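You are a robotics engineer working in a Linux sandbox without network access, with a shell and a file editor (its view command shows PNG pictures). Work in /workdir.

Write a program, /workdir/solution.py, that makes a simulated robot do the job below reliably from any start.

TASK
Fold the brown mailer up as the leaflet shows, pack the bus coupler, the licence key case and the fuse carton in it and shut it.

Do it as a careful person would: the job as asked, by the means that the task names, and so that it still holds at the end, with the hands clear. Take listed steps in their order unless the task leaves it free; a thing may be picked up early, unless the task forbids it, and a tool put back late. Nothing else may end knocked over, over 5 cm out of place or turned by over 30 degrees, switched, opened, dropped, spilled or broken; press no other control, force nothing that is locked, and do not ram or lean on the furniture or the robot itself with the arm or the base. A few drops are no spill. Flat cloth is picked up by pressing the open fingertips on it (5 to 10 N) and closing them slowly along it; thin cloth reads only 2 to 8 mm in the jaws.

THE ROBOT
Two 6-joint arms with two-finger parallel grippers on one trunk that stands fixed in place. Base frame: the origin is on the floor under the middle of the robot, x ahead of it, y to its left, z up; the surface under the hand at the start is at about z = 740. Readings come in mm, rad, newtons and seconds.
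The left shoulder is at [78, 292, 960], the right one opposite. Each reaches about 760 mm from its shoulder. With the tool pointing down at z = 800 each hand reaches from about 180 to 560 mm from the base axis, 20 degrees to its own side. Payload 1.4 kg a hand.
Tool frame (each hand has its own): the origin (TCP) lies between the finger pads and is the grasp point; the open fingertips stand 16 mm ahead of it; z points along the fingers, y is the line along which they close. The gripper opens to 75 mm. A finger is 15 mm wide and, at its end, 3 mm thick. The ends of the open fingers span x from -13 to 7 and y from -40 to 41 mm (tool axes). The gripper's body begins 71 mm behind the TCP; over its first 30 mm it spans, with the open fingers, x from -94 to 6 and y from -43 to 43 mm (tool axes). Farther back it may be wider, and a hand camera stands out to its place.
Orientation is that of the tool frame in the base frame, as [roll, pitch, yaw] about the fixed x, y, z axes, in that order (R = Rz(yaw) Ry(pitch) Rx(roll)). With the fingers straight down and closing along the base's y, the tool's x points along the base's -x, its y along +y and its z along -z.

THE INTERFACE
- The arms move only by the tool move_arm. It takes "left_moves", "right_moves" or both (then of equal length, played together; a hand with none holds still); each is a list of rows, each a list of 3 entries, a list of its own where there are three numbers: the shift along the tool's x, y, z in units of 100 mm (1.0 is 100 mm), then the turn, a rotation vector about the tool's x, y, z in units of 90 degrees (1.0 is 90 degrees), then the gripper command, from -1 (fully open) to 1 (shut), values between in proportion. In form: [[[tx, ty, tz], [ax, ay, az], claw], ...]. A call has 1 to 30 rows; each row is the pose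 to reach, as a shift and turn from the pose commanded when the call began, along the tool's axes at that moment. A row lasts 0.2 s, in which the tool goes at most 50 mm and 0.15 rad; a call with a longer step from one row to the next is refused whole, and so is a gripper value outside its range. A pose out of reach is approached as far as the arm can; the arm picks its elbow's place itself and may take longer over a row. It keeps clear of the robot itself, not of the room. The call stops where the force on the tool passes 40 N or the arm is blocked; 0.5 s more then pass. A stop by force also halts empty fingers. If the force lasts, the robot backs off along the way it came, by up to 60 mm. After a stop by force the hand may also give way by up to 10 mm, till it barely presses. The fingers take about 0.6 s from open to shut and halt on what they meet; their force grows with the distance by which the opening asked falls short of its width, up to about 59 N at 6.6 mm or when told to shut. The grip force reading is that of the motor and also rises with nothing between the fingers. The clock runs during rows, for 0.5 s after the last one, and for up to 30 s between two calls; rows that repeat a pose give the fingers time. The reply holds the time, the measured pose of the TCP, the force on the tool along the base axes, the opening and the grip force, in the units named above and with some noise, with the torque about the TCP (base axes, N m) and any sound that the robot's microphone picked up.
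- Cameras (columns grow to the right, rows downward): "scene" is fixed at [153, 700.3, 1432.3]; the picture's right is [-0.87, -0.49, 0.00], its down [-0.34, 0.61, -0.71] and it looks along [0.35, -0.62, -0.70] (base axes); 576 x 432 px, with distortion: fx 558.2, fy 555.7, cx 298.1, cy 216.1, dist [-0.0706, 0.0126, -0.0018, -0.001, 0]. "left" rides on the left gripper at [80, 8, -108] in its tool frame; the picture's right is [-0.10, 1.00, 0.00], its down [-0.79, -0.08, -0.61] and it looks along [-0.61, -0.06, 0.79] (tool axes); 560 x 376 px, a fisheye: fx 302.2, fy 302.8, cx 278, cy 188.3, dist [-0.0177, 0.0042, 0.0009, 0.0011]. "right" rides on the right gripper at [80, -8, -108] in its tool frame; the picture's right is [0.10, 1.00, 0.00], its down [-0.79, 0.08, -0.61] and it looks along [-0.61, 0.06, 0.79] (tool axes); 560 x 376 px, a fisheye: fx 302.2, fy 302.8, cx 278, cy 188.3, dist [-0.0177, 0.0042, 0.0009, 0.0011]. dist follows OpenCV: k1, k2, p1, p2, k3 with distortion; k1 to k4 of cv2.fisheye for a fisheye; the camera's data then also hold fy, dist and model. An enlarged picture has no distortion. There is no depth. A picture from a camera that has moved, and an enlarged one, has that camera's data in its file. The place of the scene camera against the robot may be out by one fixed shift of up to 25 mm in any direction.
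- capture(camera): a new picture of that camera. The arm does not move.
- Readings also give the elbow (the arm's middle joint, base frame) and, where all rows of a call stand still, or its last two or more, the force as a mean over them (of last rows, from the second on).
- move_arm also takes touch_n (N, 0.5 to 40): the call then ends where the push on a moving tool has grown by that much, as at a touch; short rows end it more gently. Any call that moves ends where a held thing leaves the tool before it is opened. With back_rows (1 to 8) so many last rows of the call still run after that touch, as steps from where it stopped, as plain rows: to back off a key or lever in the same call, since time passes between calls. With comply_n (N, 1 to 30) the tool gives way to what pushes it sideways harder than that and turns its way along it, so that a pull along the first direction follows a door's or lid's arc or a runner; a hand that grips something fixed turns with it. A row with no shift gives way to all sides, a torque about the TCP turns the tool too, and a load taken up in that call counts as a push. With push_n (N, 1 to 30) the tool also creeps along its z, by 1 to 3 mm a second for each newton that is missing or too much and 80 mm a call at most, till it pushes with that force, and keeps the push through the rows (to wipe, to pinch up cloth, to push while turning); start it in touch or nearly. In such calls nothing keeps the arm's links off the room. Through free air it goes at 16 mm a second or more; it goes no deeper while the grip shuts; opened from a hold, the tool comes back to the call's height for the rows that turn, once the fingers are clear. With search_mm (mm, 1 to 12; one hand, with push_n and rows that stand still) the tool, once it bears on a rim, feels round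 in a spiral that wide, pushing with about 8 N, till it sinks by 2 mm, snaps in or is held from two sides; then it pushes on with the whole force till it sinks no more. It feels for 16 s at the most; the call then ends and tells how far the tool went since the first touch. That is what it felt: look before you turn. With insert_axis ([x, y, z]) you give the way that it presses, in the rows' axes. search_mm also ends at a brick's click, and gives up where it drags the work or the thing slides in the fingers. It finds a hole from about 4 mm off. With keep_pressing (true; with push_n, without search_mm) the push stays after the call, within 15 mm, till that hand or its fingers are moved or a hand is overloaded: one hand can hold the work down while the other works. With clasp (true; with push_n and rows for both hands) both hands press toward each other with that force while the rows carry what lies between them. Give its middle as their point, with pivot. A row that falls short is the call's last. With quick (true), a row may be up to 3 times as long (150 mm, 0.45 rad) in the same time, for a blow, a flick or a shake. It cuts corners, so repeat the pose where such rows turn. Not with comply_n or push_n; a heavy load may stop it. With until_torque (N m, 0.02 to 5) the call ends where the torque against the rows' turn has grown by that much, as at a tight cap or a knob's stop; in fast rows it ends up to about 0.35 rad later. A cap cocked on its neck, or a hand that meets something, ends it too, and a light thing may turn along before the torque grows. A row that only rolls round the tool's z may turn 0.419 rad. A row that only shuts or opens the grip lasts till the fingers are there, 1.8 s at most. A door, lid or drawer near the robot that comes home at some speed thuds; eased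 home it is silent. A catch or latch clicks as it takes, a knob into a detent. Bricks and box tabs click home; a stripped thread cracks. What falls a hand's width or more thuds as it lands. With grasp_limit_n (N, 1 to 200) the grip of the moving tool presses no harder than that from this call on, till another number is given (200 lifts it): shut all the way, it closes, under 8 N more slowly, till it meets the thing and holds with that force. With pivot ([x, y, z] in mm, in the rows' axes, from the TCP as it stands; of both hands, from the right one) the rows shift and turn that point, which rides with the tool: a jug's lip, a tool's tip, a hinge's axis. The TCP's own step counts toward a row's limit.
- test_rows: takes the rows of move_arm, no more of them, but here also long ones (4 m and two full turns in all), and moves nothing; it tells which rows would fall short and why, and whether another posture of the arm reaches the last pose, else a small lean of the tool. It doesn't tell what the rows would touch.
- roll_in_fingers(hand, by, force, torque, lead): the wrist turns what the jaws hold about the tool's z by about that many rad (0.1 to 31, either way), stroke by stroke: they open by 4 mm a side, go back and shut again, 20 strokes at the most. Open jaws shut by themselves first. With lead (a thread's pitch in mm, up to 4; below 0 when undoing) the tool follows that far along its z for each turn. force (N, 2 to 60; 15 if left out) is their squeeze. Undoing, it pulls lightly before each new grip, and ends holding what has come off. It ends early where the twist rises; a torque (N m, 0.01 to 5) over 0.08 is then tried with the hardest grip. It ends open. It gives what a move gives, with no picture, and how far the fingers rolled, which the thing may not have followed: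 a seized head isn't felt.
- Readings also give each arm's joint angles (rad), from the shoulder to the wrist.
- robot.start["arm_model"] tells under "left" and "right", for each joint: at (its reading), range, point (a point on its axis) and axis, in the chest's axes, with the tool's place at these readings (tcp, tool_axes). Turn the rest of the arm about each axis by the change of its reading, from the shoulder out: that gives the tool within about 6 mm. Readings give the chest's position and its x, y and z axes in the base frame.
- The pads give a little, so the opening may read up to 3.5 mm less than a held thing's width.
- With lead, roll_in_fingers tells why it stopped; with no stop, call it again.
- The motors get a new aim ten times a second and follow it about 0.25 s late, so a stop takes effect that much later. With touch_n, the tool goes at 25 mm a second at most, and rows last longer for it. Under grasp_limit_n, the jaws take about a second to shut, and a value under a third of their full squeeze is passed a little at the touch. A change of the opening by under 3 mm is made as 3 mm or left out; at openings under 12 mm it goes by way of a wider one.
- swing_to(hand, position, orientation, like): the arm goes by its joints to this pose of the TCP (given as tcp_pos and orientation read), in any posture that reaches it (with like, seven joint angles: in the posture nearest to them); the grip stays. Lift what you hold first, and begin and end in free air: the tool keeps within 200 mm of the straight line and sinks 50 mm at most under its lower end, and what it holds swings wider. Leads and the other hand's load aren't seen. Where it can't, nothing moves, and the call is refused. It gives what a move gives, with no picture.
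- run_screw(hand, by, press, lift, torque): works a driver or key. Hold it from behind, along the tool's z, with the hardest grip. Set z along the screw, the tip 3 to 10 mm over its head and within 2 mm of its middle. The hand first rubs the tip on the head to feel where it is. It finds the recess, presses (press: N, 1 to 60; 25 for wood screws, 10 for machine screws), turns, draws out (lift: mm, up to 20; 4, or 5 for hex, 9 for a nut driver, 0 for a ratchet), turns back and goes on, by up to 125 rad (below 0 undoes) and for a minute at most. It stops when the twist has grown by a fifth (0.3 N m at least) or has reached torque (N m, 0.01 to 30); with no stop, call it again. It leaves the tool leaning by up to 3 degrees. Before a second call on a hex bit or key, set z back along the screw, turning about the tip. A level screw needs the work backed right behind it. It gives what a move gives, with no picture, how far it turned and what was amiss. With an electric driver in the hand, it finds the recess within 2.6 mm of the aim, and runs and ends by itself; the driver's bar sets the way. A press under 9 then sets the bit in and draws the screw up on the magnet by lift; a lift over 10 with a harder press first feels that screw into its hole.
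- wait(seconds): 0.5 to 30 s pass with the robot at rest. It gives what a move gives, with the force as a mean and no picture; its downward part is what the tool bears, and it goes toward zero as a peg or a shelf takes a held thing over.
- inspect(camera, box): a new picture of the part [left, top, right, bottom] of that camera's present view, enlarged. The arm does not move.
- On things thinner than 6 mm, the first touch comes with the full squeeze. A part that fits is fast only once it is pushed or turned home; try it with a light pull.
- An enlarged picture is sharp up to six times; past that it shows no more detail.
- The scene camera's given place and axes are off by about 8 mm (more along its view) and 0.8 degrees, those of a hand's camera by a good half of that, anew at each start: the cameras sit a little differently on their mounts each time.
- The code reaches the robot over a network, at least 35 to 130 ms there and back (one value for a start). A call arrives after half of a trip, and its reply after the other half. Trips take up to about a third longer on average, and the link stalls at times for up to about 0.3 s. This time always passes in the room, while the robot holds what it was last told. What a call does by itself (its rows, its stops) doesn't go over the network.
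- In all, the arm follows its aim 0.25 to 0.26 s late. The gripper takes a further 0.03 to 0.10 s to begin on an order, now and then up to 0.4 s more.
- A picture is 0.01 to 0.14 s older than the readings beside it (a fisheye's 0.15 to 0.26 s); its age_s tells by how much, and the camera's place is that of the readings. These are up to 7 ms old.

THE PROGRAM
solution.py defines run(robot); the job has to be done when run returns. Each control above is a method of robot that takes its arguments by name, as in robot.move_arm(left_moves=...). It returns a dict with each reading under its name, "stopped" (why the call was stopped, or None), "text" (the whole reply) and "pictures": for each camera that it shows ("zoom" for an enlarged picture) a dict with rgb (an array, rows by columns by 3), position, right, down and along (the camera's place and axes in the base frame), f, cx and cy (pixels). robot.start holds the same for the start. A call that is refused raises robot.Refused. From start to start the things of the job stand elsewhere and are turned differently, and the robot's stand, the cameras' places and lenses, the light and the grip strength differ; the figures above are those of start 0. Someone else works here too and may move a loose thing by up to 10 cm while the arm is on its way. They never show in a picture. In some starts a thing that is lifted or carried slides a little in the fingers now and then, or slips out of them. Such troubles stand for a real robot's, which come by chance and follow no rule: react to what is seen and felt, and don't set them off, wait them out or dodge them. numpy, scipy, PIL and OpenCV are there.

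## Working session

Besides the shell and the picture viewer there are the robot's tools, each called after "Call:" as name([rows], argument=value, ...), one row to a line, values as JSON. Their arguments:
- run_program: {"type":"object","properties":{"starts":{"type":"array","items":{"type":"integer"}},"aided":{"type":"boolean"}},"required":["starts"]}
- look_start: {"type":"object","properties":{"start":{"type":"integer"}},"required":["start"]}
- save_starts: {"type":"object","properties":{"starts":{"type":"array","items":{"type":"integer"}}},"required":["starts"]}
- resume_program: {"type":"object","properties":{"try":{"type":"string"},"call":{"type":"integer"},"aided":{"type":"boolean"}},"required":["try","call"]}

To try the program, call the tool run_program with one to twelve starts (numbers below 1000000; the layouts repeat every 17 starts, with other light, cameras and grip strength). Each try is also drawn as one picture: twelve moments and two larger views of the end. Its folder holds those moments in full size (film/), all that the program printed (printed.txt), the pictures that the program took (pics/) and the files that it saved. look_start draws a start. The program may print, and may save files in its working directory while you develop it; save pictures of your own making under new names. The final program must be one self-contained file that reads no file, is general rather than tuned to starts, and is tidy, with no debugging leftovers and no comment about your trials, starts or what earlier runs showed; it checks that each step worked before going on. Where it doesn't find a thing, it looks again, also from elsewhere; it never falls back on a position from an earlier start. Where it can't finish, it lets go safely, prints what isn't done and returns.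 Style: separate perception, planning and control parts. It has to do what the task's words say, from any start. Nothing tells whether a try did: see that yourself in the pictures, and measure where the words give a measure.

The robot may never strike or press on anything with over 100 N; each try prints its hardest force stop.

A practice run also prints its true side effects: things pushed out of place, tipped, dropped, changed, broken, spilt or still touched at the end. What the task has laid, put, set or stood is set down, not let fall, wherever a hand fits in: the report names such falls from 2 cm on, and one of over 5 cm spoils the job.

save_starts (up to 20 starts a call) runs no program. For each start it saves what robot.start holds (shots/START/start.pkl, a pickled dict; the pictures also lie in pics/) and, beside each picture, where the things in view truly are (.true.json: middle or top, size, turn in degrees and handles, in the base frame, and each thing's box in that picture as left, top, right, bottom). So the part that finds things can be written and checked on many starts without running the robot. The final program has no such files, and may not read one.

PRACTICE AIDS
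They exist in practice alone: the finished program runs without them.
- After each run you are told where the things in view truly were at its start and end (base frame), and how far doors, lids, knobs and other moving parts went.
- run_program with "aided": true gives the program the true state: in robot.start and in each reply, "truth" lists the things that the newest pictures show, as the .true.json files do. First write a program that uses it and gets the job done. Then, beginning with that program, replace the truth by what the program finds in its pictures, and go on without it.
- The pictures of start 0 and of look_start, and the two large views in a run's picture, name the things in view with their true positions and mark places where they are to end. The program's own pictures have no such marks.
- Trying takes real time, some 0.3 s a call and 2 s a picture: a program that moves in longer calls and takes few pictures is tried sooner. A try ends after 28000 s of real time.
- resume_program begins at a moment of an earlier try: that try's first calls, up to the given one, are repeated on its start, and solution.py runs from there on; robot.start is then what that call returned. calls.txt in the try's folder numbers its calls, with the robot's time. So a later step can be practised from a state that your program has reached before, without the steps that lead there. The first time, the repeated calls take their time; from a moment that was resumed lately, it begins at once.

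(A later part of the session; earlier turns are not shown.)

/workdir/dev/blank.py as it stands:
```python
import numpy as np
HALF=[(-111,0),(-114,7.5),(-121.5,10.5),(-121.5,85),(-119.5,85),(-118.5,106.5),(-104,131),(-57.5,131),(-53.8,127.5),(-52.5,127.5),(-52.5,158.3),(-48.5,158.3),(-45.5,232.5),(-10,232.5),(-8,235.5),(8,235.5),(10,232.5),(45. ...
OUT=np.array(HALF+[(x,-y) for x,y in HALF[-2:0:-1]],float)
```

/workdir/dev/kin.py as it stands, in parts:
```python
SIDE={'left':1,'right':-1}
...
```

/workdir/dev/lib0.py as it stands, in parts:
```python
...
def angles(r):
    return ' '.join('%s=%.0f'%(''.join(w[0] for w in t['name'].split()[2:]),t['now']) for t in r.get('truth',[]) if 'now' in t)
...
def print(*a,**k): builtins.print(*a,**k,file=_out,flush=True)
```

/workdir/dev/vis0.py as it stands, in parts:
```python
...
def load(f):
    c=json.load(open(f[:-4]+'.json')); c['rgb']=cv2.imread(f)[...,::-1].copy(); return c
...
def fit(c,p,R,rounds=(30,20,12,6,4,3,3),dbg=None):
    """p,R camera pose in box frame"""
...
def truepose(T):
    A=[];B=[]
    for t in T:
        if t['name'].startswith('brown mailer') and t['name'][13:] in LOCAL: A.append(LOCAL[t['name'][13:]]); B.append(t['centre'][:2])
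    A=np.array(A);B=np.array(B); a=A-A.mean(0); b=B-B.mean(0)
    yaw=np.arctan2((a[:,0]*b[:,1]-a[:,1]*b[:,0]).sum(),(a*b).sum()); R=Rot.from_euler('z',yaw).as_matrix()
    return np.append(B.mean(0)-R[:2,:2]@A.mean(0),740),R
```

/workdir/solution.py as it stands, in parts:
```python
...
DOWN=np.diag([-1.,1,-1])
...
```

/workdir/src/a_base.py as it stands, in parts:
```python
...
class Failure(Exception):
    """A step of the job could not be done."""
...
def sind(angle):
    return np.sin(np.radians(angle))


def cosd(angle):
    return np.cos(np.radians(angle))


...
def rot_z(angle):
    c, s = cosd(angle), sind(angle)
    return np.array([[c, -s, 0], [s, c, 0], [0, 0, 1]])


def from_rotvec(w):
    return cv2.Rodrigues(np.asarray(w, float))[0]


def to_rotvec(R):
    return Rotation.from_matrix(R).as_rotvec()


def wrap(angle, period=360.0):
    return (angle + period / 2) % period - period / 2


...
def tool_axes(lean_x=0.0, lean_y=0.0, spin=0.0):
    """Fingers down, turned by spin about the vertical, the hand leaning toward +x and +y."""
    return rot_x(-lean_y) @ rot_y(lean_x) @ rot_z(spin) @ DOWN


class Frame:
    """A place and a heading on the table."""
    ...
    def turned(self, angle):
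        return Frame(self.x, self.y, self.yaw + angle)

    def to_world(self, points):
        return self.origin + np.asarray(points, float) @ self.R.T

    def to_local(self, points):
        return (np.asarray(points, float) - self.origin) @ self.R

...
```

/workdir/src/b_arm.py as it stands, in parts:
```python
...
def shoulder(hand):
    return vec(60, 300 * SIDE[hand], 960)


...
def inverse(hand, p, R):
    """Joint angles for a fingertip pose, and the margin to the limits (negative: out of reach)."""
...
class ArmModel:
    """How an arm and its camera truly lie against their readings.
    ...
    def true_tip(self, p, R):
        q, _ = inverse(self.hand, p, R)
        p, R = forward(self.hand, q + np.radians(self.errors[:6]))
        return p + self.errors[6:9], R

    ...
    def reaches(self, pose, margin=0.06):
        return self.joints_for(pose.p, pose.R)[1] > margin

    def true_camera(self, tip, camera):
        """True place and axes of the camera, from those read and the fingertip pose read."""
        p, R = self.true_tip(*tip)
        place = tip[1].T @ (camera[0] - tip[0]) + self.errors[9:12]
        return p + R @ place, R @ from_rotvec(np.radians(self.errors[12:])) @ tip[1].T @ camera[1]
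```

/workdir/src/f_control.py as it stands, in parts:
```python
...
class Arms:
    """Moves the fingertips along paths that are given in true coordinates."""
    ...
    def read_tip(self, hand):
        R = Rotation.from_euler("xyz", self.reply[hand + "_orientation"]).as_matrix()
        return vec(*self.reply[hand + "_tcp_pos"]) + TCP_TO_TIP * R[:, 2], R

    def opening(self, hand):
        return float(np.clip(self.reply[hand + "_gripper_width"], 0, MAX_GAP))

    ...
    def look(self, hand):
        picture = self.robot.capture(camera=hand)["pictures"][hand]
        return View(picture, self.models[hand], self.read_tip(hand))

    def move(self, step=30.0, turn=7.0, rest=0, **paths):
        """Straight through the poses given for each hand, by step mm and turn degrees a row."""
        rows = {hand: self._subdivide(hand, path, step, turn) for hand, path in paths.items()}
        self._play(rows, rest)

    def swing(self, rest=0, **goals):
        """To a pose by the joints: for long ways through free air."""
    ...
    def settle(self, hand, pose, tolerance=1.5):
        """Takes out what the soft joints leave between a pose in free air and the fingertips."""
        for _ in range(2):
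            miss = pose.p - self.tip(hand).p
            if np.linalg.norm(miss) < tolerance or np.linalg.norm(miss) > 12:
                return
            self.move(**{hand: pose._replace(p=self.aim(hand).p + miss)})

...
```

```bash
cd /workdir/src; cat > c_mailer.py <<'EOF'

# ======================================================================================
# Model of the mailer
# ======================================================================================
# Its frame lies under the middle of the base: x toward the lid, y along the front wall, z up.

CARD = 3.0
BASE_X, BASE_Y = 51.5, 88.3
WALL = 70.0
EAR_Y = 85.0
TOP_Y, INNER_Y, FLAP_END = 159.3, 166.0, 232.5
LID_X, TUCK_X, TUCK_END = 122.9, 222.0, 284.0
WING_Y = 77.0

Panel = namedtuple("Panel", "parent hinge axis outline")


def mirrored(half):
    """An outline that is symmetric in y, from its half at positive y."""
    return [*half, *[(x, -y) for x, y in half[::-1] if y != 0]]


def make_panels():
    notch = [(-111, 0), (-114, 7.5), (-121.5, 10.5)]
    panels = {
        "base": Panel(None, None, None, mirrored([(-BASE_X, BASE_Y), (BASE_X, BASE_Y)])),
        "front": Panel("base", (-BASE_X, 0), (0, 1), mirrored([*notch, (-121.5, EAR_Y), (-BASE_X, EAR_Y)])),
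        "back": Panel("base", (BASE_X, 0), (0, -1), mirrored([(BASE_X, EAR_Y), (LID_X, EAR_Y)])),
        "lid": Panel("back", (LID_X, 0), (0, -1), mirrored([(LID_X, WING_Y), (TUCK_X, WING_Y)])),
        "tuck": Panel("lid", (TUCK_X, 0), (0, -1),
                      mirrored([(TUCK_X, 72), (262, 72), (273, 69), (281, 61), (TUCK_END, 50)])),
    }
    ear = [(53.8, EAR_Y), (53.8, 127.5), (57.5, 131), (104, 131), (118.5, 106.5), (119.5, EAR_Y)]
    wing = [(123.5, WING_Y), (125.5, 89), (131, 103), (141, 117), (153, 128), (165, 137.5), (192, 137.5),
            (213, WING_Y)]
    flaps = {
        "front ear": ("front", EAR_Y, [(-x, y) for x, y in ear]),
        "back ear": ("back", EAR_Y, ear),
        "wing": ("lid", WING_Y, wing),
        "outer": ("base", BASE_Y, [(-52.5, BASE_Y), (-52.5, TOP_Y), (52.5, TOP_Y), (52.5, BASE_Y)]),
        "top": ("{} outer", TOP_Y, [(-48.5, TOP_Y), (-48.3, INNER_Y), (48.3, INNER_Y), (48.5, TOP_Y)]),
        "inner": ("{} top", INNER_Y, [(-48.3, INNER_Y), (-45.5, FLAP_END), (-10, FLAP_END), (-8, 235.5),
                                      (8, 235.5), (10, FLAP_END), (45.5, FLAP_END), (48.3, INNER_Y)]),
    }
    for hand, s in SIDE.items():
        for name, (parent, hinge, outline) in flaps.items():
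            panels[f"{hand} {name}"] = Panel(parent.format(hand), (0, s * hinge), (s, 0),
                                             [(x, s * y) for x, y in outline])
    return panels


PANELS = make_panels()


def fold(angles):
    """For each panel, the turn and shift that take it from the flat blank to these crease angles."""
    places = {}
    for name, panel in PANELS.items():
        if panel.parent is None:
            places[name] = np.eye(3), np.zeros(3)
            continue
        R, t = places[panel.parent]
        turn = from_rotvec(np.radians(angles.get(name, 0.0)) * vec(*panel.axis, 0))
        hinge = vec(*panel.hinge, CARD / 2)
        places[name] = R @ turn, t + R @ (hinge - turn @ hinge)
    return places


def rim_points(outline, spacing):
    """Points along an outline, clear of its corners, with the outward normal at each."""
    corners = np.array(outline, float)
    ahead = np.roll(corners, -1, axis=0)
    sense = np.sign(np.sum(corners[:, 0] * ahead[:, 1] - corners[:, 1] * ahead[:, 0]))
    points, normals = [], []
    for a, b in zip(corners, ahead):
        length = np.linalg.norm(b - a)
        if length > 9:
            count = max(1, int((length - 6) / spacing))
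            along = (b - a) / length
            points += [a + along * (3 + (length - 6) * (i + 0.5) / count) for i in range(count)]
            normals += [sense * vec(along[1], -along[0])] * count
    return np.array(points), np.array(normals)


def inside(outline, points):
    """Which of the points lie inside an outline."""
    corners = np.array(outline, float)
    result = np.zeros(len(points), bool)
    for a, b in zip(corners, np.roll(corners, -1, axis=0)):
        if a[1] != b[1]:
            crossing = a[0] + (points[:, 1] - a[1]) * (b[0] - a[0]) / (b[1] - a[1])
            result ^= ((a[1] > points[:, 1]) != (b[1] > points[:, 1])) & (points[:, 0] < crossing)
    return result


def on_blank(points):
    return np.any([inside(panel.outline, points) for panel in PANELS.values()], axis=0)


def blank_rim():
    """Points on the upper rim of the flat blank, with outward normals."""
    points, normals = map(np.vstack, zip(*[rim_points(panel.outline, 4) for panel in PANELS.values()]))
    free = ~on_blank(points + 2 * normals) & ~on_blank(points + 6 * normals)
    return (np.column_stack([points[free], np.full(free.sum(), CARD)]),
            np.column_stack([normals[free], np.zeros(free.sum())]))


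BLANK_RIM = blank_rim()

EOF
cat > d_vision.py <<'EOF'

# ======================================================================================
# Perception
# ======================================================================================

class View:
    """A picture of a hand camera: where the camera was, and what its colours tell."""

    def __init__(self, picture, model, tip):
        self.hand, self.tip = model.hand, tip
        axes = np.column_stack([picture["right"], picture["down"], picture["along"]])
        self.read = vec(*picture["position"]), Rotation.from_matrix(axes).as_matrix()
        self.p, self.R = model.true_camera(tip, self.read)
        self.focal = vec(picture["f"], picture["fy"])
        self.centre = vec(picture["cx"], picture["cy"])
        self.bend = [*picture["dist"][::-1], 1.0]
        self._sort_colours(picture["rgb"])

    def _sort_colours(self, rgb):
        """The gripper's grey body at the lower rim of the picture tells what is neutral."""
        smooth = gaussian_filter(rgb.astype(np.float32), (0.6, 0.6, 0)) + 4
        self.height, self.width = smooth.shape[:2]
        body = smooth[-32:-6, self.width // 2 - 50:self.width // 2 + 50].reshape(-1, 3)
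        self.rgb = smooth / np.exp(np.median(np.log(body / body[:, 1:2]), axis=0)).astype(np.float32)
        log = np.log(self.rgb)
        self.red, self.yellow = log[..., 0] - log[..., 1], log[..., 1] - log[..., 2]
        light = self.rgb.mean(axis=2)
        self.light = light / np.percentile(light, 75)
        self.card = (ramp(self.red, 0.0, 0.09) * ramp(self.yellow, 0.08, 0.16) * ramp(self.yellow, 0.75, 0.55)
                     * ramp(self.light, 0.2, 0.35))
        self.table = ramp(self.red, -0.03, -0.1) * ramp(self.yellow, 0.04, 0.12) * ramp(self.red, -0.36, -0.28)
        grey = (np.abs(self.red) < 0.09) & (np.abs(self.yellow) < 0.11) & (self.light < 0.62)
        grey = cv2.morphologyEx(grey.astype(np.uint8), cv2.MORPH_OPEN, np.ones((5, 5)))
        self.hidden = cv2.dilate(grey, np.ones((7, 7))).astype(np.float32)

    def project(self, points, camera=None):
        p, R = camera or (self.p, self.R)
        q = (np.asarray(points) - p) @ R
        radius = np.hypot(q[..., 0], q[..., 1]) + 1e-9
        angle = np.minimum(np.arctan2(radius, q[..., 2]), 1.5)
        return self.centre + self.focal * q[..., :2] * (angle * np.polyval(self.bend, angle**2) / radius)[..., None]

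    def shows(self, pixels, margin=4):
        return np.all((pixels >= margin) & (pixels < vec(self.width, self.height) - margin - 1), axis=-1)

    @staticmethod
    def sample(image, pixels, order=1):
        return map_coordinates(image, [pixels[..., 1], pixels[..., 0]], order=order, mode="nearest")


def ramp(values, zero, one):
    return np.clip((values - zero) / (one - zero), 0, 1)


class TableMap:
    """A grid over the table: rows along x, columns along y."""

    def __init__(self, cell, x_range=(0, 900), y_range=(-620, 620)):
        self.cell = cell
        x, y = np.meshgrid(np.arange(*x_range, cell), np.arange(*y_range, cell), indexing="ij")
        self.points = np.stack([x, y, np.full(x.shape, TABLE_Z)], axis=-1)

    def paint(self, view, image, height=0.0):
        """A layer of a picture laid on the table, and which cells the picture shows."""
        pixels = view.project(self.points + vec(0, 0, height))
        seen = view.shows(pixels) & (view.sample(view.hidden, pixels, 0) == 0)
        return view.sample(image, pixels), seen


def search_blank(views):
    """The rough place of the flat blank: the best match of its shape to the card in the pictures."""
    grid = TableMap(8.0)
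    evidence = np.zeros(grid.points.shape[:2], np.float32)
    for view in views:
        card, seen = grid.paint(view, view.card)
        evidence += seen * (2 * card - 1)
    offsets = TableMap(grid.cell, (-328, 329), (-328, 329)).points
    best = (-np.inf, None)
    for yaw in range(0, 360, 4):
        local = (offsets @ rot_z(yaw))[..., :2]
        shape = on_blank(local.reshape(-1, 2)).reshape(local.shape[:2]).astype(np.float32)
        score = cv2.filter2D(evidence, -1, 2 * shape - cv2.dilate(shape, np.ones((9, 9))),
                             borderType=cv2.BORDER_CONSTANT)
        at = np.unravel_index(np.argmax(score), score.shape)
        if score[at] > best[0]:
            best = score[at], Frame(*grid.points[at][:2], yaw)
    return best[1]


def find_rim(view, pixels, outward, reach):
    """Near each pixel, the place where card ends in the outward direction, and whether it does."""
    steps = np.arange(-reach - 2, reach + 2.01, 0.5)
    lines = pixels[:, None] + steps[None, :, None] * outward[:, None]
    card = view.sample(view.card, lines)
    drop = edge = card[:, :-8] - card[:, 8:]
    if reach <= 4:
        red = view.sample(view.rgb[..., 0], lines)
        edge = (red[:, 3:-5] - red[:, 5:-3]) * (drop > 0.3)
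    rows, at = np.arange(len(pixels)), np.clip(np.argmax(edge, axis=1), 1, edge.shape[1] - 2)
    before, peak, after = edge[rows, at - 1], edge[rows, at], edge[rows, at + 1]
    shift = steps[4:-4][at] + 0.5 * np.clip((before - after) / (2 * (before - 2 * peak + after) - 1e-9), -1, 1)
    found = pixels + shift[:, None] * outward
    return found, view.shows(found) & (drop[rows, at] > 0.4) & (view.sample(view.hidden, found, 0) == 0)


def pixel_normals(view, points, normals, camera=None):
    """Pixels of points on level rims, and the direction across the rim at each."""
    pixels = view.project(points, camera)
    along = view.project(points + np.cross((0, 0, 1), normals), camera) - pixels
    across = along[:, ::-1] * (1, -1) / (np.linalg.norm(along, axis=1, keepdims=True) + 1e-9)
    return pixels, across * np.sign(np.sum(across * (view.project(points + normals, camera) - pixels), 1))[:, None]


def robust_step(residuals, size, scale, damping):
    """One Gauss-Newton step from zero that gives little weight to residuals beyond scale."""
    r = residuals(np.zeros(size))
    J = np.column_stack([(residuals(0.1 * unit) - r) / 0.1 for unit in np.eye(size)])
    weights = 1 / (1 + (r / scale)**2)
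    return -np.linalg.solve(J.T @ (J * weights[:, None]) + damping * np.eye(size), J.T @ (weights * r))


Sighting = namedtuple("Sighting", "hand tip read p R")


def sight_blank(view, guess):
    """The camera's place and axes in the frame of the flat blank; None if its outline doesn't fit."""
    points, normals = BLANK_RIM
    p, R = guess.to_local(view.p), guess.R.T @ view.R
    for reach in (30, 24, 16, 10, 6, 4, 3, 3):
        pixels, across = pixel_normals(view, points, normals, (p, R))
        found, good = find_rim(view, pixels, across, reach)
        if good.sum() < 60:
            return None

        def misses(x):
            camera = p + x[:3], from_rotvec(x[3:] / 200) @ R
            return np.sum((view.project(points[good], camera) - found[good]) * across[good], axis=1)

        for _ in range(4):
            x = robust_step(misses, 6, max(0.5, reach / 4), 0.3 if reach > 6 else 0.02)
            p, R = p + x[:3], from_rotvec(x[3:] / 200) @ R
    close = np.sum(np.abs(misses(np.zeros(6))) < 0.7)
    open_to_view = np.sum(view.shows(pixels) & (view.sample(view.hidden, pixels, 0) == 0))
    return Sighting(view.hand, view.tip, view.read, p, R) if close > max(70, 0.55 * open_to_view) else None


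def blank_frame(view, sighting):
    """Where the blank lies by one picture."""
    R = view.R @ sighting.R.T
    yaw = np.degrees(np.arctan2(R[1, 0] - R[0, 1], R[0, 0] + R[1, 1]))
    return Frame(*(view.p - R @ sighting.p)[:2], yaw)


def calibrate(groups, frames):
    """The arm models and blank frames that explain groups of sightings, one group for each frame."""
    count = len(ArmModel.SPREAD)

    def unpack(x):
        models = {hand: ArmModel(hand, ArmModel.USUAL + ArmModel.SPREAD * x[i * count:(i + 1) * count])
                  for i, hand in enumerate(HANDS)}
        moves = x[2 * count:].reshape(-1, 3)
        return models, [Frame(f.x + m[0], f.y + m[1], f.yaw + m[2]) for f, m in zip(frames, moves)]

    def misses(x):
        models, placed = unpack(x)
        result = [x[:2 * count]]
        for group, frame in zip(groups, placed):
            for seen in group:
                p, R = models[seen.hand].true_camera(seen.tip, seen.read)
                turn = to_rotvec(frame.R @ seen.R @ R.T)
                result += [(frame.to_world(seen.p) - p + np.cross(turn, 200 * R[:, 2])) / 0.7, np.degrees(turn) / 0.15]
        return np.concatenate(result)

    x = np.zeros(2 * count + 3 * len(frames))
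    for scale in (100, 100, 4, 3):
        x = x + robust_step(lambda step: misses(x + step), len(x), scale, 1e-4)
    return unpack(x)

EOF
cat > ../dev/t_cal.py <<'EOF'
import glob,pickle,time,json,sys
exec(''.join(open(f).read() for f in sorted(glob.glob('/workdir/src/[a-d]_*.py'))))
from vis0 import load,truepose
np.set_printoptions(suppress=True,precision=1,linewidth=200)
for run in sorted(glob.glob('../runs/019_*')):
    L=pickle.load(open(run+'/log.pkl','rb')); T={t['name']:t for l in L for t in l[1].get('truth',[])}
    C,B=truepose(T.values()); F=Frame(C[0],C[1],np.degrees(np.arctan2(B[1,0],B[0,0]))); fs=sorted(glob.glob(run+'/pics/*.png'))[3:]
    idx=[i for i,l in enumerate(L) if l[0]=='pic']; S=[];W=[]
    t=time.time()
    for f,i in zip(fs,idx):
        h=f[:-4].split('_')[-1]; r=L[i-1][1]; R=Rotation.from_euler('xyz',r[h+'_orientation']).as_matrix()
        v=View(load(f),ArmModel(h),(vec(*r[h+'_tcp_pos'])+16*R[:,2],R)); W.append(v); S.append(sight_blank(v,F))
    print(F,time.time()-t,[s is not None for s in S].count(False)); t=time.time()
    print(search_blank([W[12],W[17]]),time.time()-t); t=time.time()
    M,(G,)=calibrate([[s for s in S if s]],[F]); print(G,time.time()-t)
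    for h in HANDS: print(M[h].errors)
    for sub in (S[::3],S[1::3],S[2::3],S[::2]):
        M2,(G2,)=calibrate([[s for s in sub if s]],[F])
        for h in HANDS:
            e=[G.to_local(M[h].true_tip(p,R)[0])-G2.to_local(M2[h].true_tip(p,R)[0]) for p,R in [(vec(400,SIDE[h]*y,742),tool_axes(lx,SIDE[h]*ly)) for y,lx,ly in ((230,0,5),(230,0,55),(0,-25,30))]]
            print('  ',len(sub),h,*e,end='')
        print()
EOF
cd ../dev; python3 t_cal.py
```

```text
(450.5, -10.7, 12.2 deg) 2.3235831260681152 0
(440.0, -4.0, 12.0 deg) 0.46428680419921875
(452.7, -10.6, 12.3 deg) 1.4755468368530273
[ 0.6 -0.   0.6 -2.7  2.4  3.9 -5.9 -1.6  0.8 -1.9  1.7  1.7 -0.   0.1 -0.1]
[ 0.2  0.1  0.4  0.7  1.4  1.9  5.9  1.6 -1.2  2.  -1.8 -4.8  0.4 -0.5  0.1]
   11 left [-0.7 -0.4  2.6] [-0.6 -0.6  2.8] [-0.9  0.   2.5]   11 right [-0.3  0.1 -1.2] [-0.   0.4 -0.9] [-1.1 -0.1 -1.7]
   11 left [0.3 0.5 0.3] [0.2 0.4 0.4] [0.3 0.8 0.5]   11 right [-0.   0.5 -0.8] [ 0.2  0.5 -0.6] [-0.2  0.2 -0.9]
   10 left [-1.6  1.5  1.4] [-1.4  1.3  1.5] [-0.5  1.3  1.2]   10 right [ 1.  -0.7 -0.3] [ 0.8 -0.8 -0.5] [ 1.2 -0.4 -0.3]
   16 left [-0.7 -0.2 -0.2] [-0.6 -0.3  0.1] [-0.4 -0.  -0.3]   16 right [ 0.1  0.4 -1.6] [ 0.2  0.6 -1.5] [-0.2  0.1 -1.7]
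(416.0, 19.8, -11.0 deg) 1.5311367511749268 0
(408.0, 28.0, -12.0 deg) 0.32894158363342285
(411.5, 18.6, -11.3 deg) 0.7707040309906006
[ 0.6  0.1  0.5 -0.7  2.1  0.1 -4.4 -2.8 -0.1 -6.  -1.7  5.1  0.4  0.1  0. ]
[ 0.3  0.4  0.1  2.4  2.1 -0.1  4.4  2.8 -1.4 -2.  -1.5 -4.7  0.4 -0.2  0. ]
   11 left [-0.3  0.4  2.3] [-0.3  0.4  2.4] [-1.1  0.4  2.4]   11 right [ 0.  -0.2 -1.9] [ 0.  -0.4 -2. ] [-0.  0. -2.]
   11 left [ 1.9 -1.  -1.3] [ 1.7 -0.9 -1.4] [ 1.7 -1.2 -1.3]   11 right [ 0.3  0.5 -0.8] [ 0.3  0.2 -1. ] [ 0.3  1.  -0.8]
   10 left [-0.6  1.2  1.2] [-0.9  1.2  0.8] [-0.5  0.7  1.2]   10 right [-0.1 -0.2 -3. ] [-0.3 -0.1 -3. ] [ 0.1 -0.4 -2.9]
   16 left [-0.4  0.2  2.8] [-0.2  0.2  2.7] [0.1 0.1 2.5]   16 right [ 0.5  0.2 -1. ] [ 0.6  0.1 -0.9] [-0.   0.2 -1. ]
(434.3, -3.0, 29.8 deg) 1.5173275470733643 0
(432.0, 4.0, 28.0 deg) 0.3359389305114746
(431.5, -4.1, 29.8 deg) 0.8215847015380859
[ 0.   0.1  0.2 -1.4  0.7 -0.1 -7.7 -3.2 -0.8  0.7 -3.6 -8.6 -0.  -0.4  0.1]
[-0.4  0.2  0.5  1.9 -0.5 -5.2  7.7  3.2 -1.7  0.3 -4.6 -2.7 -0.  -0.   0. ]
   11 left [-0.5  0.5  1. ] [-0.5  0.3  1.2] [-0.6  0.9  1. ]   11 right [-1.   0.6 -2.8] [-1.   0.7 -2.9] [-0.3  0.1 -2.7]
   11 left [ 0.8 -2.  -2. ] [ 0.6 -1.6 -2.2] [ 0.4 -2.2 -1.7]   11 right [ 0.2  0.8 -0.2] [ 0.1  0.7 -0.2] [ 0.5  0.9 -0.2]
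   10 left [0.2 1.  0.6] [0.6 1.2 0.5] [0.6 0.1 0.1]   10 right [-0.5  0.4 -3.2] [-0.3  0.8 -3.3] [ 0.3 -0.5 -3.3]
   16 left [-0.2  0.4  1.4] [-0.1  0.4  1.1] [ 0.5 -0.5  1.1]   16 right [ 0.5  0.2 -0.2] [ 0.5  0.3 -0.1] [-0.2  0.3 -0. ]
```

```bash
cd /workdir/src; python3 - <<'EOF'
s=open('d_vision.py').read()
s=s.replace('''def calibrate(groups, frames):
    """The arm models and blank frames that explain groups of sightings, one group for each frame."""''','''def calibrate(groups, frames, touches):
    """The arm models and blank frames that explain what was seen and felt.

    There is one group of sightings for each frame; a touch is a hand, its pose read and the true height.
    """''')
s=s.replace('''        result = [x[:2 * count]]
''','''        result = [x[:2 * count], [(models[hand].true_tip(*tip)[0][2] - z) / 0.6 for hand, tip, z in touches]]
''')
open('d_vision.py','w').write(s)
EOF
cat > e_plan.py <<'EOF'

# ======================================================================================
# Planning
# ======================================================================================

def home_pose(hand, gap=0.0):
    return WORLD.pose(260, 330 * SIDE[hand], 235, DOWN, gap)


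def survey_pose(hand, x=300, y=220, inward=0):
    s = SIDE[hand]
    return WORLD.pose(x, s * y, 290, tool_axes(-15, s * inward, -s * 90))


def calibration_poses(hand, blank):
    """Views of the blank in which the wrist is turned in many ways."""
    s = SIDE[hand]
    centre = Frame(np.clip(blank.x, 350, 420), s * np.clip(s * blank.y, 0, 100), 0)
    views = [(0, 60, 170, 0, 0, -90), (0, 130, 130, 10, 25, -45), (-20, 90, 120, -22, 20, -50),
             (-60, 0, 130, -22, 0, 0), (-60, 0, 200, 0, 0, 0), (-40, 90, 100, 0, 48, 0), (-10, 20, 130, -10, 35, 70)]
    return [centre.pose(x, s * y, z, tool_axes(lean_x, s * lean_y, s * spin))
            for x, y, z, lean_x, lean_y, spin in views]


def overview_pose(hand, box):
    """A view of the whole mailer from this hand's side."""
    s = SIDE[hand]
    return WORLD.pose(min(box.x - 30, 400), box.y + s * 90, 215, tool_axes(-8, 0, -s * 80))


def backed_off(pose, distance):
    return pose._replace(p=pose.p - distance * pose.R[:, 2])


def shifted(pose, shift):
    return pose._replace(p=pose.p + shift)


def raised(pose, height):
    return shifted(pose, vec(0, 0, height))


def at_height(pose, height):
    return raised(pose, TABLE_Z + height - pose.p[2])


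def drag_poses(x, y, angle, height):
    """Both hands' fingertips on opposite sides of a point, their line turned by angle."""
    poses = {}
    for hand, s in SIDE.items():
        tip = Frame(x, y, angle).to_world((0, s * 100, height))
        out = tip[:2] - shoulder(hand)[:2]
        lean = np.clip((np.linalg.norm(out) - 400) * 0.2, 0, 38)
        poses[hand] = Pose(tip, tool_axes(-lean, s * 20), 0.0)
    return poses


class Flap:
    """Fingertip poses at a flap that reaches out toward a hand, hinged at a distance from the middle."""

    def __init__(self, hand, frame, hinge, length):
        self.hand, self.frame, self.hinge, self.length = hand, frame, hinge, length
        self.s = SIDE[hand]

    def at(self, out, up, lean, along=0.0, lean_x=0.0, gap=0.0):
        return self.frame.pose(along, self.s * (self.hinge + out), up, tool_axes(lean_x, self.s * lean), gap)

    def around(self, radius, angle, lean, behind=0.0, along=0.0):
        """On the outer face of the flap, when it stands at angle."""
        return self.at(radius * cosd(angle) + behind * sind(angle),
                       CARD / 2 + radius * sind(angle) - behind * cosd(angle), lean, along)

    def locate(self, pose):
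        """Distance out from the hinge and height of a pose."""
        local = self.frame.to_local(pose.p)
        return self.s * local[1] - self.hinge, local[2]

EOF
cat > g_job.py <<'EOF'

# ======================================================================================
# The job
# ======================================================================================

class Job:
    def __init__(self, robot):
        self.arms = Arms(robot)
        self.box = None
        self.groups, self.frames, self.touches = [], [], []

    # ---- looking ---------------------------------------------------------------------

    def go_home(self, *hands):
        self.arms.swing(**{hand: home_pose(hand) for hand in hands or HANDS})

    def look_from(self, hand, pose):
        self.arms.swing(rest=2, **{hand: pose})
        return self.arms.look(hand)

    def find_blank(self):
        self.go_home()
        self.arms.swing(rest=2, **{hand: survey_pose(hand) for hand in HANDS})
        views = [self.arms.look(hand) for hand in HANDS]
        guess = search_blank(views)
        for view in views:
            sighting = sight_blank(view, guess)
            if sighting:
                self.box = blank_frame(view, sighting)
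        if self.box is None:
            raise Failure("the flat mailer was not found")
        self.go_home()

    def learn_arms(self):
        group = []
        for hand in HANDS:
            for pose in calibration_poses(hand, self.box):
                if self.arms.models[hand].reaches(pose):
                    group.append(sight_blank(self.look_from(hand, pose), self.box))
            self.go_home(hand)
        self.note_sightings(group, self.box)

    def note_sightings(self, group, frame):
        self.groups.append([sighting for sighting in group if sighting])
        self.arms.models, self.frames = calibrate(self.groups, self.frames + [frame], self.touches)
        self.box = self.frames[-1]

    def look_at_blank(self, guess):
        group = []
        for hand in HANDS:
            view = self.look_from(hand, overview_pose(hand, guess))
            group.append(sight_blank(view, guess) or sight_blank(view, search_blank([view])))
            self.go_home(hand)
            if group[-1]:
                guess = blank_frame(view, group[-1])
        self.note_sightings(group, guess)

    # ---- sliding the blank -----------------------------------------------------------

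    def slide_blank(self, goal):
        for _ in range(8):
            turn, shift = wrap(goal.yaw - self.box.yaw), (goal.origin - self.box.origin)[:2]
            if abs(turn) < 6 and np.linalg.norm(shift) < 18:
                return
            self.look_at_blank(self.drag(np.clip(turn, -55, 55), shift))
        raise Failure("the blank could not be turned")

    def drag(self, turn, shift):
        arms, box = self.arms, self.box
        arms.swing(**drag_poses(box.x, box.y, -turn / 2, 60))
        arms.move(step=12, rest=1, **drag_poses(box.x, box.y, -turn / 2, -3))
        start = {hand: arms.tip(hand).p for hand in HANDS}
        if not self.touches:
            self.touches = [(hand, arms.read_tip(hand), TABLE_Z + CARD) for hand in HANDS]
        height = np.mean([p[2] for p in start.values()]) - TABLE_Z - 5
        extra = 7 * np.sign(turn) * min(1, abs(turn) / 10)
        steps = [drag_poses(box.x + t * shift[0], box.y + t * shift[1], -turn / 2 + t * (turn + extra), height)
                 for t in np.linspace(0, 1, 9)]
        arms.move(step=8, **{hand: [step[hand] for step in steps] for hand in HANDS})
        arms.move(step=4, **{hand: shifted(arms.aim(hand), (arms.aim(hand).p - arms.tip(hand).p) * (0.7, 0.7, 0))
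                             for hand in HANDS})
        end = {hand: arms.tip(hand) for hand in HANDS}
        arms.move(step=12, **{hand: [raised(end[hand], 6), raised(end[hand], 60)] for hand in HANDS})
        self.go_home()
        return Frame(box.x + shift[0], box.y + shift[1], box.yaw + turn)

    # ---- holding and lifting ---------------------------------------------------------

    def press(self, hand, pose, depth=26):
        self.arms.swing(**{hand: raised(pose, 120)})
        self.arms.move(**{hand: raised(pose, 14)})
        self.arms.settle(hand, raised(pose, 14), 2.5)
        self.arms.move(step=8, **{hand: raised(self.arms.aim(hand), -14 - depth)})

    def let_go(self, hand):
        tip = self.arms.tip(hand)
        self.arms.move(step=15, **{hand: [raised(tip, 5), raised(tip, 120)]})
        self.go_home(hand)

    def pry(self, flap, angle):
        """Drags the edge of a flat flap up by friction, so that its crease leaves a gap under it."""
        arms, hand = self.arms, flap.hand
        arms.swing(**{hand: flap.at(flap.length + 14, 60, 5)})
        arms.move(step=12, **{hand: [flap.at(flap.length + 14, 10, 5), flap.at(flap.length + 14, -5, 5)]})
        floor = flap.locate(arms.tip(hand))[1] - 3
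        radius = flap.length - 22
        arms.move(step=5, rest=1, **{hand: [flap.at(flap.length + 12, floor, 5), flap.at(radius, floor, 5)]})
        rise = np.degrees(2.0 / radius)
        for part in np.array_split(np.arange(rise, angle, rise), 4):
            arms.move(**{hand: [flap.at(radius * cosd(a), floor + (radius + 22) * sind(a), 5) for a in part]})
        out, up = flap.locate(arms.tip(hand))
        arms.move(step=3, **{hand: [flap.at(out + 4, up * 0.75, 5), flap.at(flap.length + 6, up * 0.3, 5),
                                    flap.at(flap.length + 25, up * 0.3, 5)]})

    def push_up(self, flap, radius, angle, start=0.0):
        """Slides the shut fingers under a flap and takes it round to angle, then lets it back gently."""
        arms, hand = self.arms, flap.hand
        entry = flap.at(flap.length + 25, 3, 52)
        arms.move(**{hand: [raised(arms.aim(hand), 25), raised(entry, 25)]})
        arms.move(step=10, **{hand: entry})
        arms.settle(hand, entry)
        arms.move(step=8, **{hand: flap.at(radius, 3, 52)})
        arc = [flap.around(radius, a, np.interp(a, (70, 140), (52, 25)), 3) for a in np.arange(8, angle + 1, 4)]
        for part in np.array_split(np.arange(len(arc)), 4):
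            arms.move(step=8, **{hand: [arc[i] for i in part]})
        back = [flap.around(radius, a, np.interp(a, (70, 140), (52, 25)), 3)
                for a in np.arange(angle, 0.45 * angle - 12, -5)]
        arms.move(step=8, **{hand: back})
        arms.move(**{hand: flap.at(flap.length + 25, flap.locate(back[-1])[1], 52)})

    # ---- the leaflet's steps ---------------------------------------------------------

    def turn_sideways(self):
        self.slide_blank(Frame(np.clip(self.box.x, 360, 440), 0, 90))

    def raise_back(self):
        work = self.box.turned(-90)
        self.press("right", work.pose(0, -25, CARD, tool_axes(0, -50)))
        chain = Flap("left", work, BASE_X, TUCK_END - BASE_X)
        self.pry(chain, 12)

EOF
cat > ../dev/hook.py <<'EOF'

# ---------------- dev harness
import pickle,base64,builtins,traceback
np.set_printoptions(suppress=True,precision=1,linewidth=220)
_out=open('out.txt','w')
def log(*a): builtins.print(*a,file=_out,flush=True)
SHORT={'front wall':'F','back wall':'B','lid':'L','tuck flap':'T'}
class Spy:
    def __init__(s,robot,n=0): s.r=robot; s.n=n; s.start=robot.start; s.T={}; s.scene=None; s.take(robot.start); s.L=[]
    def take(s,r):
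        for t in r.get('truth',[]): s.T[t['name']]=t
        s.fresh={t['name'] for t in r.get('truth',[])}
    def __getattr__(s,k):
        f=getattr(s.r,k)
        if not callable(f) or k=='Refused': return f
        def g(**a):
            r=f(**a); s.n+=1; s.take(r); s.reply=r
            if k=='move_arm': s.L.append((s.n,{k:v for k,v in r.items() if k!='pictures'}))
            return r
        return g
    def angles(s):
        return ' '.join('%s=%.0f'%(SHORT.get(n[13:],''.join(w[0] for w in n.split()[2:])),t['now']) for n,t in sorted(s.T.items()) if 'now' in t and abs(t['now'])>1.5 and n in s.fresh)
    def frame(s):
        t=s.T['brown mailer']; return Frame(t['centre'][0],t['centre'][1],t['yaw']+90)
    def zoom(s,p,half):
        if s.scene is None: s.scene=s.capture(camera='scene')['pictures']['scene']
        c=s.scene; d=np.asarray(p)-c['position']; z=d@c['along']; x,y=d@c['right']/z,d@c['down']/z
        k=1+c['dist'][0]*(x*x+y*y); u,v=c['cx']+c['f']*x*k,c['cy']+c['fy']*y*k; w=half*c['f']/z
        H,W=c['rgb'].shape[:2]; u=np.clip(u,w,W-w); v=np.clip(v,w*.75,H-w*.75)
        s.inspect(camera='scene',box=[int(u-w),int(v-w*.75),int(u+w),int(v+w*.75)])
VERBOSE=[False]; ZOOM=[None]; GAUGE=[None]
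_play=Arms._play
def spy_play(self,rows,rest,**o):
    try: _play(self,rows,rest,**o)
    finally:
        r=self.robot
        if VERBOSE[0] and JOB.box:
            f=JOB.box; m=r.T.get('brown mailer')
            s=' '.join('%s %s %s g%.0f/%.0f'%(h[0],np.round(f.to_local(self.aim(h).p)).astype(int),np.round(f.R.T@(self.tip(h).p-self.aim(h).p)).astype(int),self.gap[h],self.opening(h)) for h in rows)
            snd=[l for l in self.reply['text'].split('\n') if any(w in l for w in ('sound','click','hear','thud','stopped','short'))]
            log(r.n,s,'|',r.angles(),'|',m and '%s %.0f'%(np.round(f.to_local(m['centre'])).astype(int),wrap(m['yaw']+90-f.yaw))+(' tilt %s'%m['tilt'] if m['tilt'] else ''),*snd)
        if ZOOM[0] and JOB.box and min(self.aim(h).p[2] for h in rows)<TABLE_Z+ZOOM[0][2]: r.zoom(JOB.box.to_world(ZOOM[0][0]),ZOOM[0][1])
Arms._play=spy_play
def true_box():
    """truth in the calibrated gauge"""
    t=JOB.arms.robot.frame(); g=GAUGE[0]
    return Frame(t.x+g[0],t.y+g[1],t.yaw+g[2])
def set_gauge():
    t=JOB.arms.robot.frame(); b=JOB.box; GAUGE[0]=(b.x-t.x,b.y-t.y,wrap(b.yaw-t.yaw)); log('gauge',np.array(GAUGE[0]))
def checkpoint(name):
    a=JOB.arms; r=a.robot; a.robot=None; rep=a.reply; a.reply={k:v for k,v in rep.items() if k not in('pictures','truth')}; a.heard=''
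    pickle.dump((r.n,pack(JOB),GAUGE[0],r.T),open('cp_%s.pkl'%name,'wb')); a.robot=r; a.reply=rep
    log('== checkpoint',name,'call',r.n,'t=%.0f'%rep['time'],JOB.box,r.T.get('brown mailer') and r.frame(),r.angles())
def pack(o):
    if isinstance(o,tuple) and hasattr(o,'_fields'): return ('@t',type(o).__name__,[pack(v) for v in o])
    if isinstance(o,(list,tuple)): return ('@l',isinstance(o,list),[pack(v) for v in o])
    if isinstance(o,dict): return {k:pack(v) for k,v in o.items()}
    if hasattr(o,'__dict__') and type(o).__name__ in globals(): return None if type(o).__name__=='View' else ('@o',type(o).__name__,pack(o.__dict__))
    return o
def unpack(o):
    if isinstance(o,dict): return {k:unpack(v) for k,v in o.items()}
    if isinstance(o,tuple):
        if o[0]=='@t': return globals()[o[1]](*map(unpack,o[2]))
        if o[0]=='@l': return (list if o[1] else tuple)(map(unpack,o[2]))
        x=object.__new__(globals()[o[1]]); x.__dict__=unpack(o[2]); return x
    return o
def run(robot):
    global JOB
    spy=Spy(robot); JOB=Job(spy)
    if STATE:
        n,j,GAUGE[0],T=pickle.loads(base64.b64decode(STATE)); old=unpack(j); JOB.arms.__dict__.update({k:v for k,v in old.arms.__dict__.items() if k!='robot'})
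        JOB.__dict__.update({k:v for k,v in old.__dict__.items() if k!='arms'}); spy.n=n; spy.T={**T,**spy.T}
    try: script(JOB,spy)
    except Exception: log(traceback.format_exc()[-900:])
    pickle.dump(spy.L,open('log.pkl','wb'))
EOF
cat > ../dev/build.py <<'EOF'
"""build.py script.py [RUN[_startS] checkpoint]"""
import sys,glob,base64,pickle
src=''.join(open(f).read() for f in sorted(glob.glob('/workdir/src/[a-h]_*.py')))
state=None
if len(sys.argv)>2:
    f=sorted(glob.glob('/workdir/runs/%s*/cp_%s.pkl'%(sys.argv[2].zfill(3),sys.argv[3])))[0]; b=open(f,'rb').read(); state=base64.b64encode(b).decode()
    print('resume',f.split('/')[3],pickle.loads(b)[0])
out=src+open('/workdir/dev/hook.py').read()+'\nSTATE=%r\n'%state+open(sys.argv[1]).read()
compile(out,'s','exec'); open('/workdir/solution.py','w').write(out)
EOF
cd ../dev; cat > s1.py <<'EOF'
def script(job,spy):
    job.find_blank(); log(job.box,spy.frame())
    job.learn_arms(); log(job.box,[len(g) for g in job.groups]); checkpoint('cal')
    VERBOSE[0]=True
    job.turn_sideways(); set_gauge(); log([len(g) for g in job.groups]); 
    for h in HANDS: log(job.arms.models[h].errors)
    checkpoint('side')
    job.raise_back(); checkpoint('pry')
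EOF
python3 build.py s1.py; cat > t_reach.py <<'EOF'
import glob
exec(''.join(open(f).read() for f in sorted(glob.glob('/workdir/src/[a-e]_*.py'))))
np.set_printoptions(suppress=True,precision=2,linewidth=200)
m=lambda h,p:round(inverse(h,p.p,p.R)[1],2)
print(m('left',home_pose('left')),m('left',survey_pose('left')))
for x,y in ((300,150),(430,0),(506,-95)):
    b=Frame(x,y,0); print([m('left',p) for p in calibration_poses('left',b)],m('left',overview_pose('left',b)),[m(h,p) for a in(-35,35) for z in (0,60) for h,p in drag_poses(x,y,a,z).items()])
EOF
python3 t_reach.py
```

```text
0.17 0.19
[np.float64(0.39), np.float64(0.4), np.float64(0.63), np.float64(0.88), np.float64(0.28), np.float64(0.7), np.float64(0.53)] 0.35 [np.float64(1.02), np.float64(1.08), np.float64(0.85), np.float64(1.08), np.float64(0.5), np.float64(1.2), np.float64(0.56), np.float64(1.17)]
[np.float64(0.13), np.float64(0.32), np.float64(1.04), np.float64(0.74), np.float64(-0.01), np.float64(0.72), np.float64(0.27)] 0.23 [np.float64(1.17), np.float64(1.11), np.float64(1.07), np.float64(0.92), np.float64(1.11), np.float64(1.17), np.float64(0.92), np.float64(1.07)]
[np.float64(0.13), np.float64(0.32), np.float64(1.04), np.float64(0.74), np.float64(-0.01), np.float64(0.72), np.float64(0.27)] -0.09 [np.float64(0.9), np.float64(0.9), np.float64(0.86), np.float64(0.73), np.float64(1.23), np.float64(0.95), np.float64(1.17), np.float64(0.88)]
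```

```bash
cd /workdir/src; sed -i 's/(-60, 0, 200, 0, 0, 0)/(-60, 30, 190, -8, 0, 0)/; s/return WORLD.pose(min(box.x - 30, 400), box.y + s \* 90, 215, tool_axes(-8, 0, -s \* 80))/return WORLD.pose(min(box.x - 20, 400), s * max(s * box.y + 90, 70), 215, tool_axes(-14, 0, -s * 80))/' e_plan.py; cd ../dev; python3 build.py s1.py
```

```text
(no output)
```

Call:
run_program(starts=[14], aided=true)

```text
start 14: the program ran to its end; ended at 213 s after 106 calls; force stops 0; side effects: parcel box is still touched; picture: runs/022_start14/film.png
truly, at the start (base frame, mm): brown mailer middle [437.0, -77.0, 741.0], turned -55.0 degrees; bus coupler middle [336.0, -365.0, 748.0], turned 114.0 degrees; brown mailer inside top [440.0, -74.0, 743.0], turned -55.0 degrees; licence key case middle [458.0, -339.0, 748.0], turned -165.0 degrees; fuse carton middle [471.0, 195.0, 748.0], turned -151.0 degrees; brown mailer right front ear middle [429.0, -214.0, 741.0], turned to -0.0 degrees (shut 90.0, open 0.0); brown mailer left inner wall middle [321.0, 87.0, 741.0], turned to -0.0 degrees (shut 90.0, open 0.0); brown mailer left wall top middle [343.0, 56.0, 741.0], turned to -0.0 degrees (shut 90.0, open 0.0); brown mailer left front ear middle [305.0, -38.0, 741.0], turned to -0.0 degrees (shut 90.0, open 0.0); brown mailer left outer wall middle [366.0, 25.0, 741.0], turned to -0.0 degrees (shut 90.0, open 0.0); brown mailer front wall middle [366.0, -127.0, 741.0], turned to 0.0 degrees (shut 90.0, open 0.0); brown mailer right outer wall middle [508.0, -178.0, 741.0], turned to -0.0 degrees (shut 90.0, open 0.0); brown mailer right wall top middle [531.0, -210.0, 741.0], turned to -0.0 degrees (shut 90.0, open 0.0); brown mailer right inner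 wall middle [552.0, -241.0, 741.0], turned to -0.0 degrees (shut 90.0, open 0.0); brown mailer left back ear middle [445.0, 61.0, 741.0], turned to 0.0 degrees (shut 90.0, open 0.0); folded blue t-shirt middle [495.0, -562.0, 771.0], turned -89.0 degrees
truly, at the end (base frame, mm): brown mailer middle [450.0, 0.0, 741.0], turned -5.0 degrees; bus coupler middle [336.0, -365.0, 748.0], turned 114.0 degrees; brown mailer inside top [451.0, 4.0, 743.0], turned -5.0 degrees; licence key case middle [458.0, -339.0, 748.0], turned -165.0 degrees; fuse carton middle [366.0, 260.0, 748.0], turned 175.0 degrees; brown mailer front wall middle [442.0, -87.0, 742.0], turned to 0.1 degrees (shut 90.0, open 0.0); brown mailer tuck flap middle [474.0, 253.0, 743.0], turned to 0.9 degrees (shut 90.0, open 0.0); brown mailer back wall middle [458.0, 86.0, 741.0], turned to -0.0 degrees (shut 90.0, open 0.0); brown mailer right front ear middle [550.0, -95.0, 742.0], turned to 0.1 degrees (shut 90.0, open 0.0); brown mailer right outer wall middle [574.0, -12.0, 742.0], turned to 0.1 degrees (shut 90.0, open 0.0); brown mailer left front ear middle [335.0, -76.0, 742.0], turned to 0.2 degrees (shut 90.0, open 0.0); brown mailer left outer wall middle [327.0, 11.0, 741.0], turned to 0.0 degrees (shut 90.0, open 0.0); brown mailer lid middle [466.0, 171.0, 742.0], turned to 0.6 degrees (shut 90.0, open 0.0); brown mailer right back ear middle [565.0, 75.0, 742.0], turned to 0.1 degrees (shut 90.0, open 0.0); brown mailer right wall top middle [613.0, -15.0, 742.0], turned to 0.0 degrees (shut 90.0, open 0.0); brown mailer left back ear middle [351.0, 95.0, 742.0], turned to 0.1 degrees (shut 90.0, open 0.0)
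truly, parts that move: brown mailer right front ear turns from 90 (shut) to 0 (open) degrees: -0 at the start, -0 to 0.1 on the way, 0.1 at the end; brown mailer left inner wall turns from 90 (shut) to 0 (open) degrees: -0 at the start, -0 to -0 on the way, 0 at the end; brown mailer left wall top turns from 90 (shut) to 0 (open) degrees: -0 at the start, -0 to -0 on the way, 0 at the end; brown mailer left front ear turns from 90 (shut) to 0 (open) degrees: -0 at the start, -0 to 0.2 on the way, 0.2 at the end; brown mailer left outer wall turns from 90 (shut) to 0 (open) degrees: -0 at the start, -0 to -0 on the way, 0 at the end; brown mailer front wall turns from 90 (shut) to 0 (open) degrees: 0 at the start, 0 to 0.1 on the way, 0.1 at the end; brown mailer right outer wall turns from 90 (shut) to 0 (open) degrees: -0 at the start, -0 to 0.1 on the way, 0.1 at the end; brown mailer right wall top turns from 90 (shut) to 0 (open) degrees: -0 at the start, -0 to -0 on the way, 0 at the end
```

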